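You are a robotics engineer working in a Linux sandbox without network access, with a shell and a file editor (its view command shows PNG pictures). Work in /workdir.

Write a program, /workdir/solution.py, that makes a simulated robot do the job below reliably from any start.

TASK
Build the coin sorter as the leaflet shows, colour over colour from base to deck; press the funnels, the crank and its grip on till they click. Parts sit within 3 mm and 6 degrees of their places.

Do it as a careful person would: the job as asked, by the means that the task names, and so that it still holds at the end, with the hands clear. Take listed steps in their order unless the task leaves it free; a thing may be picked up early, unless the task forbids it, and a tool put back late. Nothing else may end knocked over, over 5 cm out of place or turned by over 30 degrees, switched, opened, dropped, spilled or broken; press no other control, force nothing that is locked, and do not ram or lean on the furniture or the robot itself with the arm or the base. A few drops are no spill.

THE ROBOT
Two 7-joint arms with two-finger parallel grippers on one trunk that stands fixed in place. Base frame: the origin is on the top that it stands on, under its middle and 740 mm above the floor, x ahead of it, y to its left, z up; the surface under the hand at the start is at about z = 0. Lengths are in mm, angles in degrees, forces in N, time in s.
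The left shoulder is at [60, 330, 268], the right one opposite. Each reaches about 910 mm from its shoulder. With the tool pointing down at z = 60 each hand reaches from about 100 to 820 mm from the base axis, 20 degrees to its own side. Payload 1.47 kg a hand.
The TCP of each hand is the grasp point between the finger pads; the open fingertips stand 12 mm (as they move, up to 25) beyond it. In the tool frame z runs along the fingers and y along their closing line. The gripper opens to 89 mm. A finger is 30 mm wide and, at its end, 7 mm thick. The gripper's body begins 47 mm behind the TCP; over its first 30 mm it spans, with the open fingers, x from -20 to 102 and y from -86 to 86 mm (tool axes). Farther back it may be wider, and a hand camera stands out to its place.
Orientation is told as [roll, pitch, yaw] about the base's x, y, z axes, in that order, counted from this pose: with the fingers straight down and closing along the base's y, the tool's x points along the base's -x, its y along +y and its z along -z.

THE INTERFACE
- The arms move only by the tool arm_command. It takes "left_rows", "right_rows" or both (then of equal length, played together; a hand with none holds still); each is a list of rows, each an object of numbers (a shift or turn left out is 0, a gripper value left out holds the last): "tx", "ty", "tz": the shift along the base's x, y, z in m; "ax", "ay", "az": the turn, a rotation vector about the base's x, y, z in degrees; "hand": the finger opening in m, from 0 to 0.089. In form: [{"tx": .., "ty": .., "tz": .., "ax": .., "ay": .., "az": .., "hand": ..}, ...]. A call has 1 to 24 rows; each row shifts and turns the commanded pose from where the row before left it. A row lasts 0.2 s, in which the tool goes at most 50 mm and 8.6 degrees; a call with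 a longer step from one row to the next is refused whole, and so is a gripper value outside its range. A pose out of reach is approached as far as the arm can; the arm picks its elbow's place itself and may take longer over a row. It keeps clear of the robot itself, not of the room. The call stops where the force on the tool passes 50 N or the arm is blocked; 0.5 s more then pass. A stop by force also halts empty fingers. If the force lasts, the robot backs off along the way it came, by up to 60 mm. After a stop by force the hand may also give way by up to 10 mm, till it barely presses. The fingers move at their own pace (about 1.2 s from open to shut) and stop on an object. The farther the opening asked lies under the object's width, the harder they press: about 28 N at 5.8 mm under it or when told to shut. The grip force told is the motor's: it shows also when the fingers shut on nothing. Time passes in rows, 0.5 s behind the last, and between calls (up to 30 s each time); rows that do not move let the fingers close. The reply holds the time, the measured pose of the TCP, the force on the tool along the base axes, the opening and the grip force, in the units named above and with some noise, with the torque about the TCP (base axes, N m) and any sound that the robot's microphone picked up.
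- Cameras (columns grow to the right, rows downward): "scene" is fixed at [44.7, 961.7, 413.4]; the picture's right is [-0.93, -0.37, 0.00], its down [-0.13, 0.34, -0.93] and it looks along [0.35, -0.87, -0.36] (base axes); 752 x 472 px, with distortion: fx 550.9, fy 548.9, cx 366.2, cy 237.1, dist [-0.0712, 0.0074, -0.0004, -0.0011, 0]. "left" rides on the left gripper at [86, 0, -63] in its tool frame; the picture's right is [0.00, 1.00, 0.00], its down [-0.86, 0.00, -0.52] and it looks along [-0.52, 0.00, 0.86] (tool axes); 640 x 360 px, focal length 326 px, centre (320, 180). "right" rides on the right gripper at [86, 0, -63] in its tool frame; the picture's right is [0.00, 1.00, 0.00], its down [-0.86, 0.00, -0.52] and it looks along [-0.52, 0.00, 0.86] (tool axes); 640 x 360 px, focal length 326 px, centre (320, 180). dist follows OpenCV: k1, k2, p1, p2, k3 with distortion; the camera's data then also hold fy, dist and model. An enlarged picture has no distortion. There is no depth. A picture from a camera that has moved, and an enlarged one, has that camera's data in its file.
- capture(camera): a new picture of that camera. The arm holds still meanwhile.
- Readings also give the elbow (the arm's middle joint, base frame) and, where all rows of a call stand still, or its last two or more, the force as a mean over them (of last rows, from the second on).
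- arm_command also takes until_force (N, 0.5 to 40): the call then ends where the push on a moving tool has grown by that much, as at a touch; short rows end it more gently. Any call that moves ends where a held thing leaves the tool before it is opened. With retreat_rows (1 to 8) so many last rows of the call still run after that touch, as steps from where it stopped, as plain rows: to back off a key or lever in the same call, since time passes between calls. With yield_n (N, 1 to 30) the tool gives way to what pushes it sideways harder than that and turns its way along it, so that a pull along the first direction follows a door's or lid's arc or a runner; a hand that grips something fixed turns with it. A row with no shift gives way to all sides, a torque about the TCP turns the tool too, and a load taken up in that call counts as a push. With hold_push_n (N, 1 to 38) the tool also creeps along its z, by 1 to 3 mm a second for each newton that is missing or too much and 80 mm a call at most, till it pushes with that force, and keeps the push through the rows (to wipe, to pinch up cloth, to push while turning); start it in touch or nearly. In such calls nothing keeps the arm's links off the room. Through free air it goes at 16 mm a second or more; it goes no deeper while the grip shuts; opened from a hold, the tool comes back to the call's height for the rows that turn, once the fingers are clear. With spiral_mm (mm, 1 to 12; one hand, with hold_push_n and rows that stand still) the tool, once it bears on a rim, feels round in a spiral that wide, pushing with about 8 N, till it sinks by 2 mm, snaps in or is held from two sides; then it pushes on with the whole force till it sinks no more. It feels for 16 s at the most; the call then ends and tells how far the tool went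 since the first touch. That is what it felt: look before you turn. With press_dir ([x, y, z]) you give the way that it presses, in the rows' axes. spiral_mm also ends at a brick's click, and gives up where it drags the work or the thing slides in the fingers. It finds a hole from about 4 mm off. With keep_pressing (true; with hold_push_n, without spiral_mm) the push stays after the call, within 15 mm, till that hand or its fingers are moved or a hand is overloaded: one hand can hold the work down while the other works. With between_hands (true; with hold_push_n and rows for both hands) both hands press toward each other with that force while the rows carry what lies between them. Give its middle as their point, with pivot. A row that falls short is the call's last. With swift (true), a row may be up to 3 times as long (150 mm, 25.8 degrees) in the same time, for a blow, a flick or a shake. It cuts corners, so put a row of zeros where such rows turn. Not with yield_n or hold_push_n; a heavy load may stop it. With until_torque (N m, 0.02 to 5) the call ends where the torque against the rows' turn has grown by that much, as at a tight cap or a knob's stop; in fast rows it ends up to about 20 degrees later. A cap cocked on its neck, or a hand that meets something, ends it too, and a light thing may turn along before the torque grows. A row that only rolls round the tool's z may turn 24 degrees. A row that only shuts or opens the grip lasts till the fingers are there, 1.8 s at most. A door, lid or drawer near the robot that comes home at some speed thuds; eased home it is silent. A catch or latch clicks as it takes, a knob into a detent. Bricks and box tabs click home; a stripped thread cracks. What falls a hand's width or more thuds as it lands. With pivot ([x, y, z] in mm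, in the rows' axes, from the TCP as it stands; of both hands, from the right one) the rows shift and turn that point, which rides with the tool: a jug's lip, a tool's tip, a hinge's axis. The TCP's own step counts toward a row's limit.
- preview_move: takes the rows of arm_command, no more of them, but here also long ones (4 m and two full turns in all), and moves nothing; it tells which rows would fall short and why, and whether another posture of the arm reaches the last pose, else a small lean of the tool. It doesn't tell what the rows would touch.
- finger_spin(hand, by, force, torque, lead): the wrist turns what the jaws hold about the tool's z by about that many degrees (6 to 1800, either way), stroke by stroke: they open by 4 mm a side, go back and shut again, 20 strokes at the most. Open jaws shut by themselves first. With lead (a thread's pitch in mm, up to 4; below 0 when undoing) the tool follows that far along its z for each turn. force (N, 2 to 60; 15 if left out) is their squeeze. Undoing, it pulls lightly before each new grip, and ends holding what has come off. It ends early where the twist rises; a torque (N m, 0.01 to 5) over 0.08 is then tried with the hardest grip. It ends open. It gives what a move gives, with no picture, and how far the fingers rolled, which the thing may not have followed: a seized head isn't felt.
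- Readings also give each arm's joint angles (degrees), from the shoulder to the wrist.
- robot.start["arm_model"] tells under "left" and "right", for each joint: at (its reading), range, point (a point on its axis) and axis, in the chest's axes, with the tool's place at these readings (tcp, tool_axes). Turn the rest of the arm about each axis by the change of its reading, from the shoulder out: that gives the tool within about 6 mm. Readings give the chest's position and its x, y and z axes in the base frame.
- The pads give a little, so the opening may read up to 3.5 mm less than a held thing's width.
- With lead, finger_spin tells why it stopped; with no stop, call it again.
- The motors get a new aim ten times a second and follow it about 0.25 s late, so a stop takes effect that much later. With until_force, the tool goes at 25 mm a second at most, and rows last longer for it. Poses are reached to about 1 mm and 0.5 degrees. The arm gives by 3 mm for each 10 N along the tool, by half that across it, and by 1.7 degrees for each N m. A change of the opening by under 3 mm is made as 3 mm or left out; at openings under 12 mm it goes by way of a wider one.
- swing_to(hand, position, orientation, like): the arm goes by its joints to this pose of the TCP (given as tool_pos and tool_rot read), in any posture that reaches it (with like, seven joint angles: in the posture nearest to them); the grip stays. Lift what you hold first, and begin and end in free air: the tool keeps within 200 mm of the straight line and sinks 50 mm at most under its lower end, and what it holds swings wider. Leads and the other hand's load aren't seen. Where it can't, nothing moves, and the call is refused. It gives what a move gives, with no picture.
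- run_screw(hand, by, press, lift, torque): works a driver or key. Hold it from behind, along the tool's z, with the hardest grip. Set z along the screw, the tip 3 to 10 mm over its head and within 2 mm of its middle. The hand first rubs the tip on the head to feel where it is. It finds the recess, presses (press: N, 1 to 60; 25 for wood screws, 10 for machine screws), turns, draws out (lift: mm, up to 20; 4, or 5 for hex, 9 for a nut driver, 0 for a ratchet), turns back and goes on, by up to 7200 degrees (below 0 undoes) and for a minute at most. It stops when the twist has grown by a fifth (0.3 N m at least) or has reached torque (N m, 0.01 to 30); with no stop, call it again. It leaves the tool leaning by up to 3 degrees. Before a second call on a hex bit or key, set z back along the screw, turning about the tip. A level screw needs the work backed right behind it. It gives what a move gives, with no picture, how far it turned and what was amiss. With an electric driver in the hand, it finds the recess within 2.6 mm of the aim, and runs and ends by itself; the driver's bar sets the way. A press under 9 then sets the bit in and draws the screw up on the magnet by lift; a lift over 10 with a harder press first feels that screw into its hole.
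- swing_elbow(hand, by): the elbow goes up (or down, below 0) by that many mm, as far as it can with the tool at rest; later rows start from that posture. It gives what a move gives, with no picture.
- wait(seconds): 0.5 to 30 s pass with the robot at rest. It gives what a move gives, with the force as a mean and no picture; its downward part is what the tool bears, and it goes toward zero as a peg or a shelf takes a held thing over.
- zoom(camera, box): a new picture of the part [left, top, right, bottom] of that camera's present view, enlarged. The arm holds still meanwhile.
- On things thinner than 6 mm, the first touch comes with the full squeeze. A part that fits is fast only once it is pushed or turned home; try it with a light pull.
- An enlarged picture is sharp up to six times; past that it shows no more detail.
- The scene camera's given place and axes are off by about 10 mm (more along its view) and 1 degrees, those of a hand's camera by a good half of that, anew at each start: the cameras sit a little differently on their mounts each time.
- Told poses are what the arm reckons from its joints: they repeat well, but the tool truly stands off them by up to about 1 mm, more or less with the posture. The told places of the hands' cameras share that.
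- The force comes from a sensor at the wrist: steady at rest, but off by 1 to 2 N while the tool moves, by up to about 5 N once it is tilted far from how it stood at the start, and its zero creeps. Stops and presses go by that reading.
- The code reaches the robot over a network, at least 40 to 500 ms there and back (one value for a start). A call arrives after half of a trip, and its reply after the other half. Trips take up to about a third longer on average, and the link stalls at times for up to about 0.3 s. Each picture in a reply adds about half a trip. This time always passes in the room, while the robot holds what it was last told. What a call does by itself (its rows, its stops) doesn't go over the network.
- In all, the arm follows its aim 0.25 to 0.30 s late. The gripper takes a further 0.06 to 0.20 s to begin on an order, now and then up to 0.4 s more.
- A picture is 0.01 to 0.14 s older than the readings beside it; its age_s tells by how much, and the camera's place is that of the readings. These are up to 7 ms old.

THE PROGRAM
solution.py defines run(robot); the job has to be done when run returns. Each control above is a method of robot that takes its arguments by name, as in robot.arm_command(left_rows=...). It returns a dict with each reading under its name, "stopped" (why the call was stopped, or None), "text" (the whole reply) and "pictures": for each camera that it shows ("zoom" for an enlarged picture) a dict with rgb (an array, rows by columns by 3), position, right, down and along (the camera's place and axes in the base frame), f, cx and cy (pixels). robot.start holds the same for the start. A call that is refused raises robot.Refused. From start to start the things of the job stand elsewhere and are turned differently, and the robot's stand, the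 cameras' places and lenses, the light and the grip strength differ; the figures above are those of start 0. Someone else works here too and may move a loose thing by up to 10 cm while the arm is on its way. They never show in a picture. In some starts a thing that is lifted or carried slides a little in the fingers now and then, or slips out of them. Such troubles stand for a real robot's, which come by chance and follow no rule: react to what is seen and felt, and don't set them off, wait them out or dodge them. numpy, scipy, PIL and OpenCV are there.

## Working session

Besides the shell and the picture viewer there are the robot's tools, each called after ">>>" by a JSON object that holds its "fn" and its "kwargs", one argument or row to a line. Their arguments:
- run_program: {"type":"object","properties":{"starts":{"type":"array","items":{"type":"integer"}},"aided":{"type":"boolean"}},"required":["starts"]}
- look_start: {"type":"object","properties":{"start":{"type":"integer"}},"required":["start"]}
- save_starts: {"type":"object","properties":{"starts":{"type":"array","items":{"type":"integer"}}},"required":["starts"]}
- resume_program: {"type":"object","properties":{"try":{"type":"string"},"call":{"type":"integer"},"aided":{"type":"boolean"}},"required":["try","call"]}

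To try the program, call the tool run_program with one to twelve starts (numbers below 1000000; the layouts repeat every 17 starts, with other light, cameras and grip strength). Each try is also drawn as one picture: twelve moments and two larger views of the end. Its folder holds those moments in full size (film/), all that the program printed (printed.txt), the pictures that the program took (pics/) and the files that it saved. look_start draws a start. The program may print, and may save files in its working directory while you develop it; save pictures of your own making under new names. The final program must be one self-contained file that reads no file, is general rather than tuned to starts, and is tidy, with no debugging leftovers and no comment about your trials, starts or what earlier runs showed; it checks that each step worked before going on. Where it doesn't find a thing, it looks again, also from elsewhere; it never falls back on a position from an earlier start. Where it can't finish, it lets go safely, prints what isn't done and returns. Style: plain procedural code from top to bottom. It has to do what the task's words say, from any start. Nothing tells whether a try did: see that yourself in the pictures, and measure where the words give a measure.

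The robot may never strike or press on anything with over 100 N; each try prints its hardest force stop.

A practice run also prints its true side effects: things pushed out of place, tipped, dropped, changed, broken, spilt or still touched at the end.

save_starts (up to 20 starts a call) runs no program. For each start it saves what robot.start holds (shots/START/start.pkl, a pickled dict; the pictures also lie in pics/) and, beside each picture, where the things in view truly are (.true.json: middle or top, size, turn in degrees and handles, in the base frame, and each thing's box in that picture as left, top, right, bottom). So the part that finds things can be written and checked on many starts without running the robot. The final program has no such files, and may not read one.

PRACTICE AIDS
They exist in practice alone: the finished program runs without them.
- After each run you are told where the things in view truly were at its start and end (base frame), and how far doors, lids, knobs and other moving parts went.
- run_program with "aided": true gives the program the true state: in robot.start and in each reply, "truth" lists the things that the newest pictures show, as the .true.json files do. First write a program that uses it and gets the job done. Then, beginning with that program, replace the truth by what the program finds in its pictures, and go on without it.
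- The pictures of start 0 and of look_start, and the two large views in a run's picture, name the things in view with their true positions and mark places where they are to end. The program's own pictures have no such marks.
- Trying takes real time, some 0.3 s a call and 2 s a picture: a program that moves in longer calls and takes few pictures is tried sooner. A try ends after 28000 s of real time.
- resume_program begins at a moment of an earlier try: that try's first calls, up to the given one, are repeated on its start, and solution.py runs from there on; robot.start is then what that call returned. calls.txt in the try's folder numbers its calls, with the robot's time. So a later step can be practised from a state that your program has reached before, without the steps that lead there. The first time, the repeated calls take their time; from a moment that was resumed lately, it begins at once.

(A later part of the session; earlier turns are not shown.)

View /tmp/v.png

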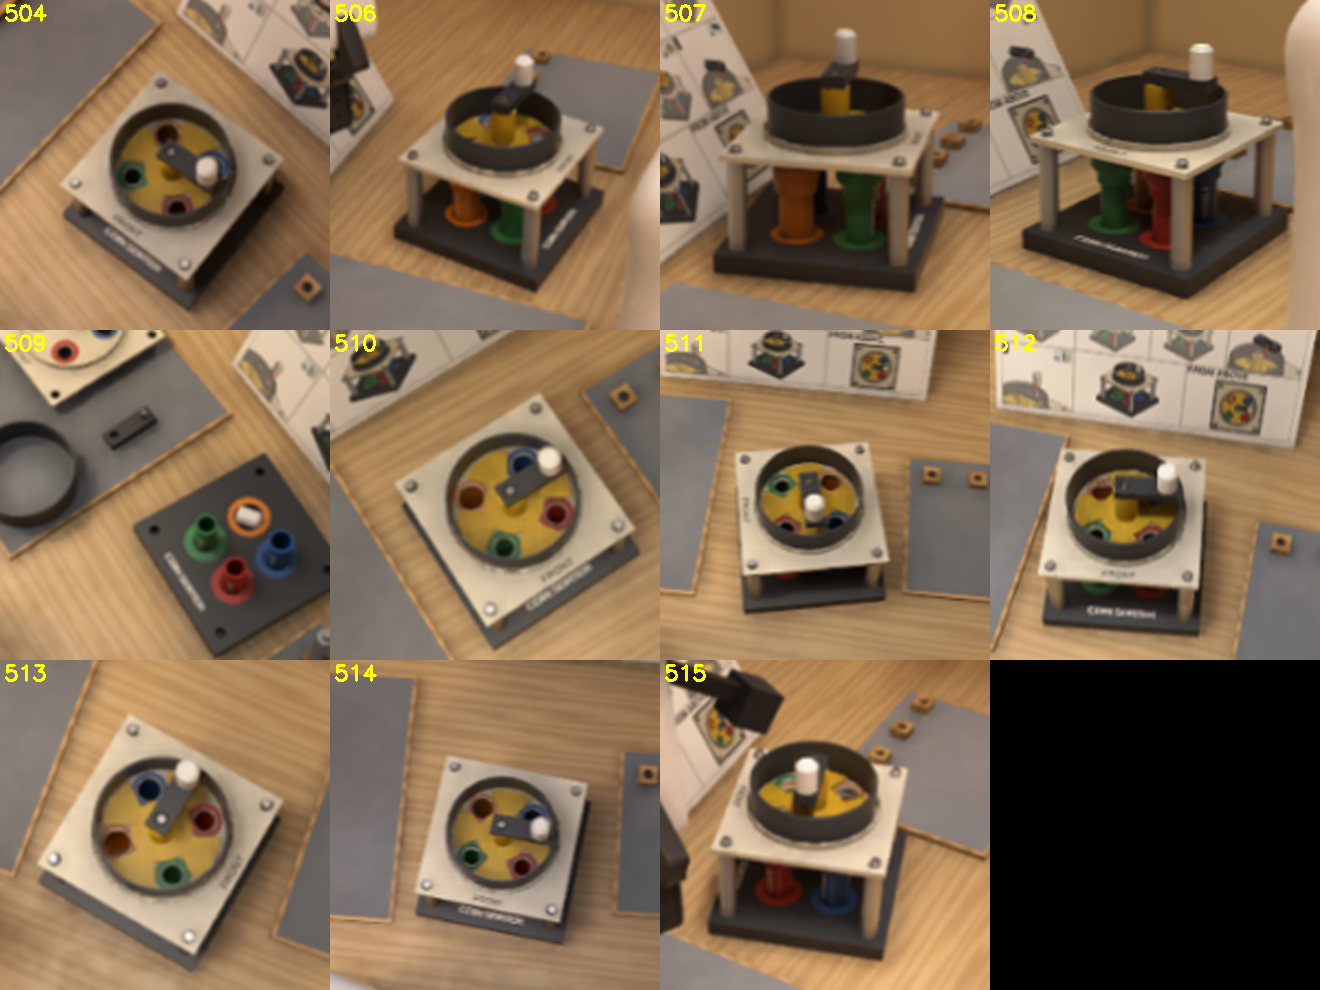

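View /tmp/w.png

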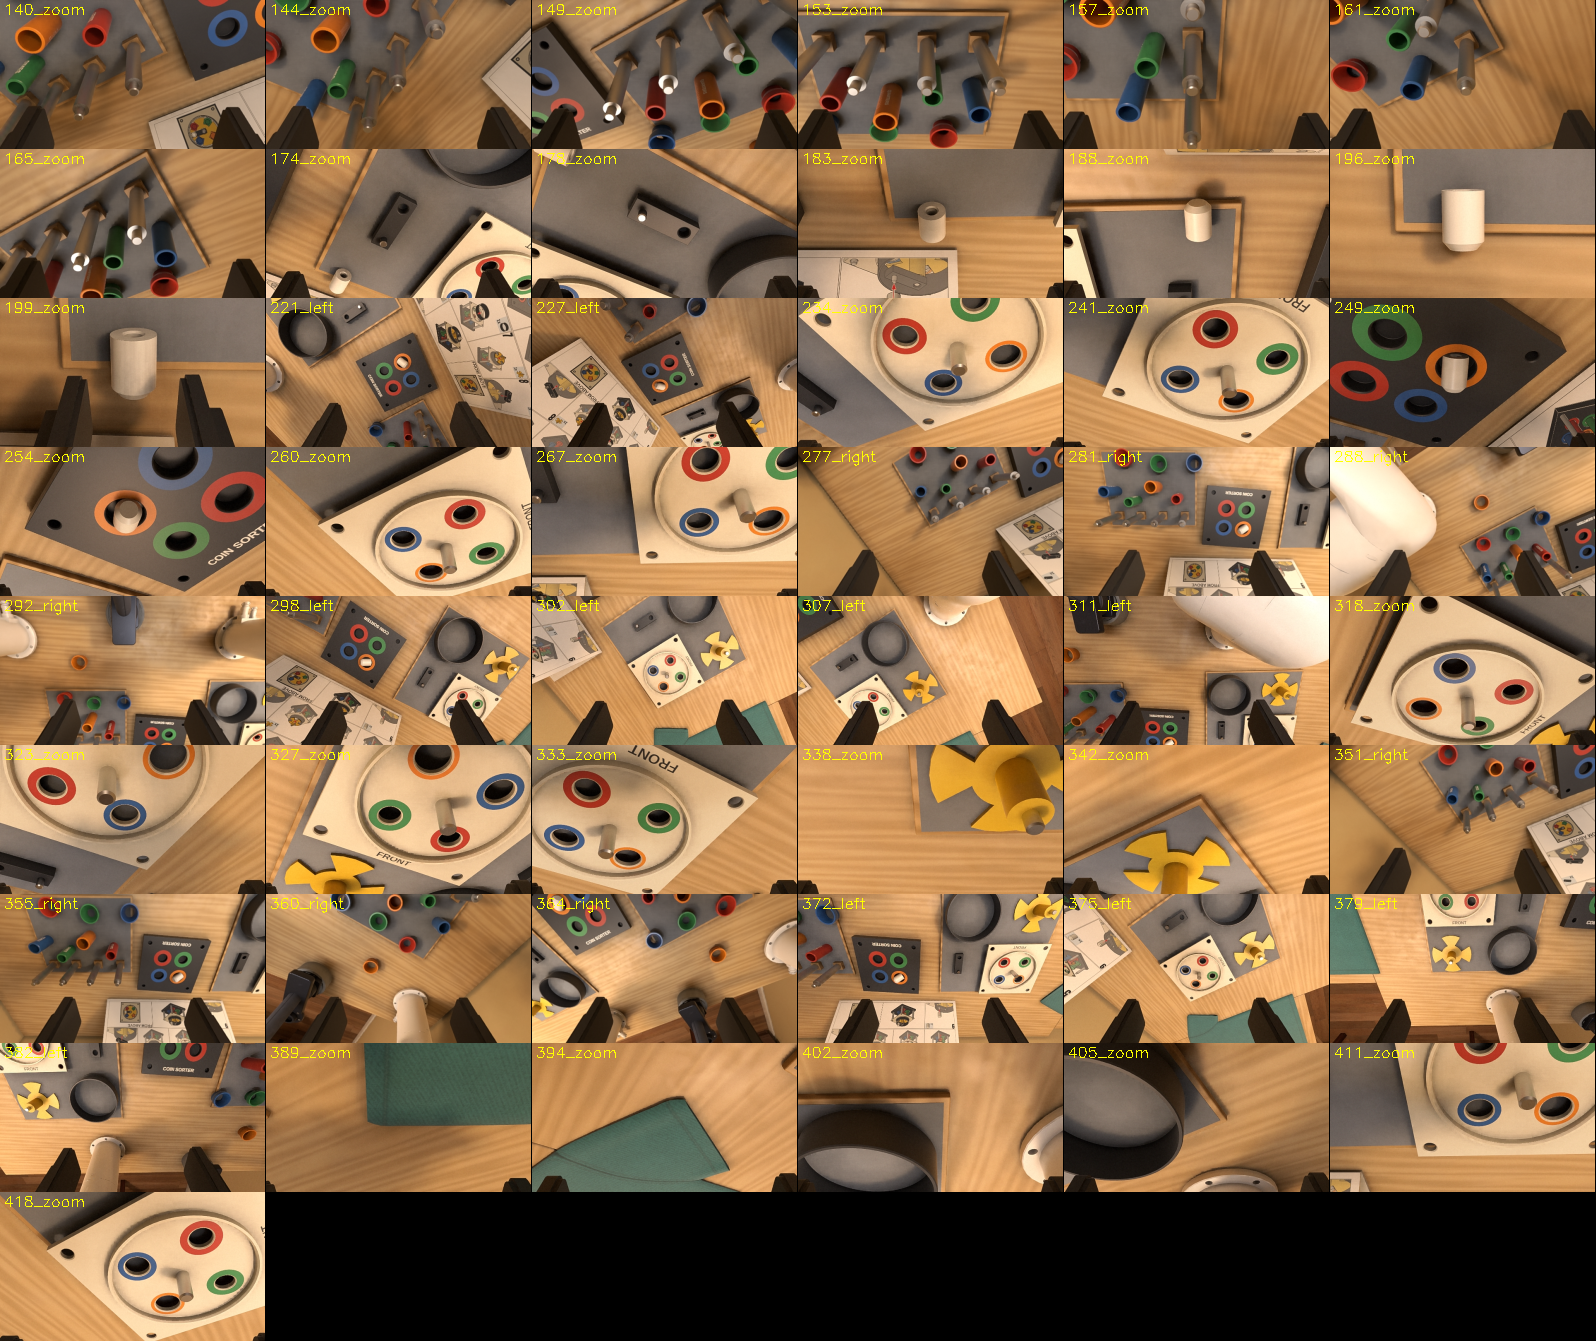

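```bash
cd /workdir; cmp solution.py runs/042_start515/solution.py && cmp solution.py dev/solution_042.py && echo identical; (cd dev; python chk.py); grep -n "open(\|pickle\|truth\|imwrite\|np.save\|np.load" solution.py | grep -v "lies_open" ; head -20 solution.py
```

```text
identical
unused ['run']
dups []
long []
"""Build the coin sorter from its kit, in the order that the leaflet shows.

Lengths are in mm, angles in degrees, forces in N. A pose is a 4 x 4 matrix.
"""
from itertools import product
from operator import attrgetter, itemgetter

import cv2
import numpy as np
from scipy.optimize import least_squares
from scipy.spatial.transform import Rotation


class Record:
    """A bundle of named values."""

    def __init__(self, **values):
        vars(self).update(values)
```

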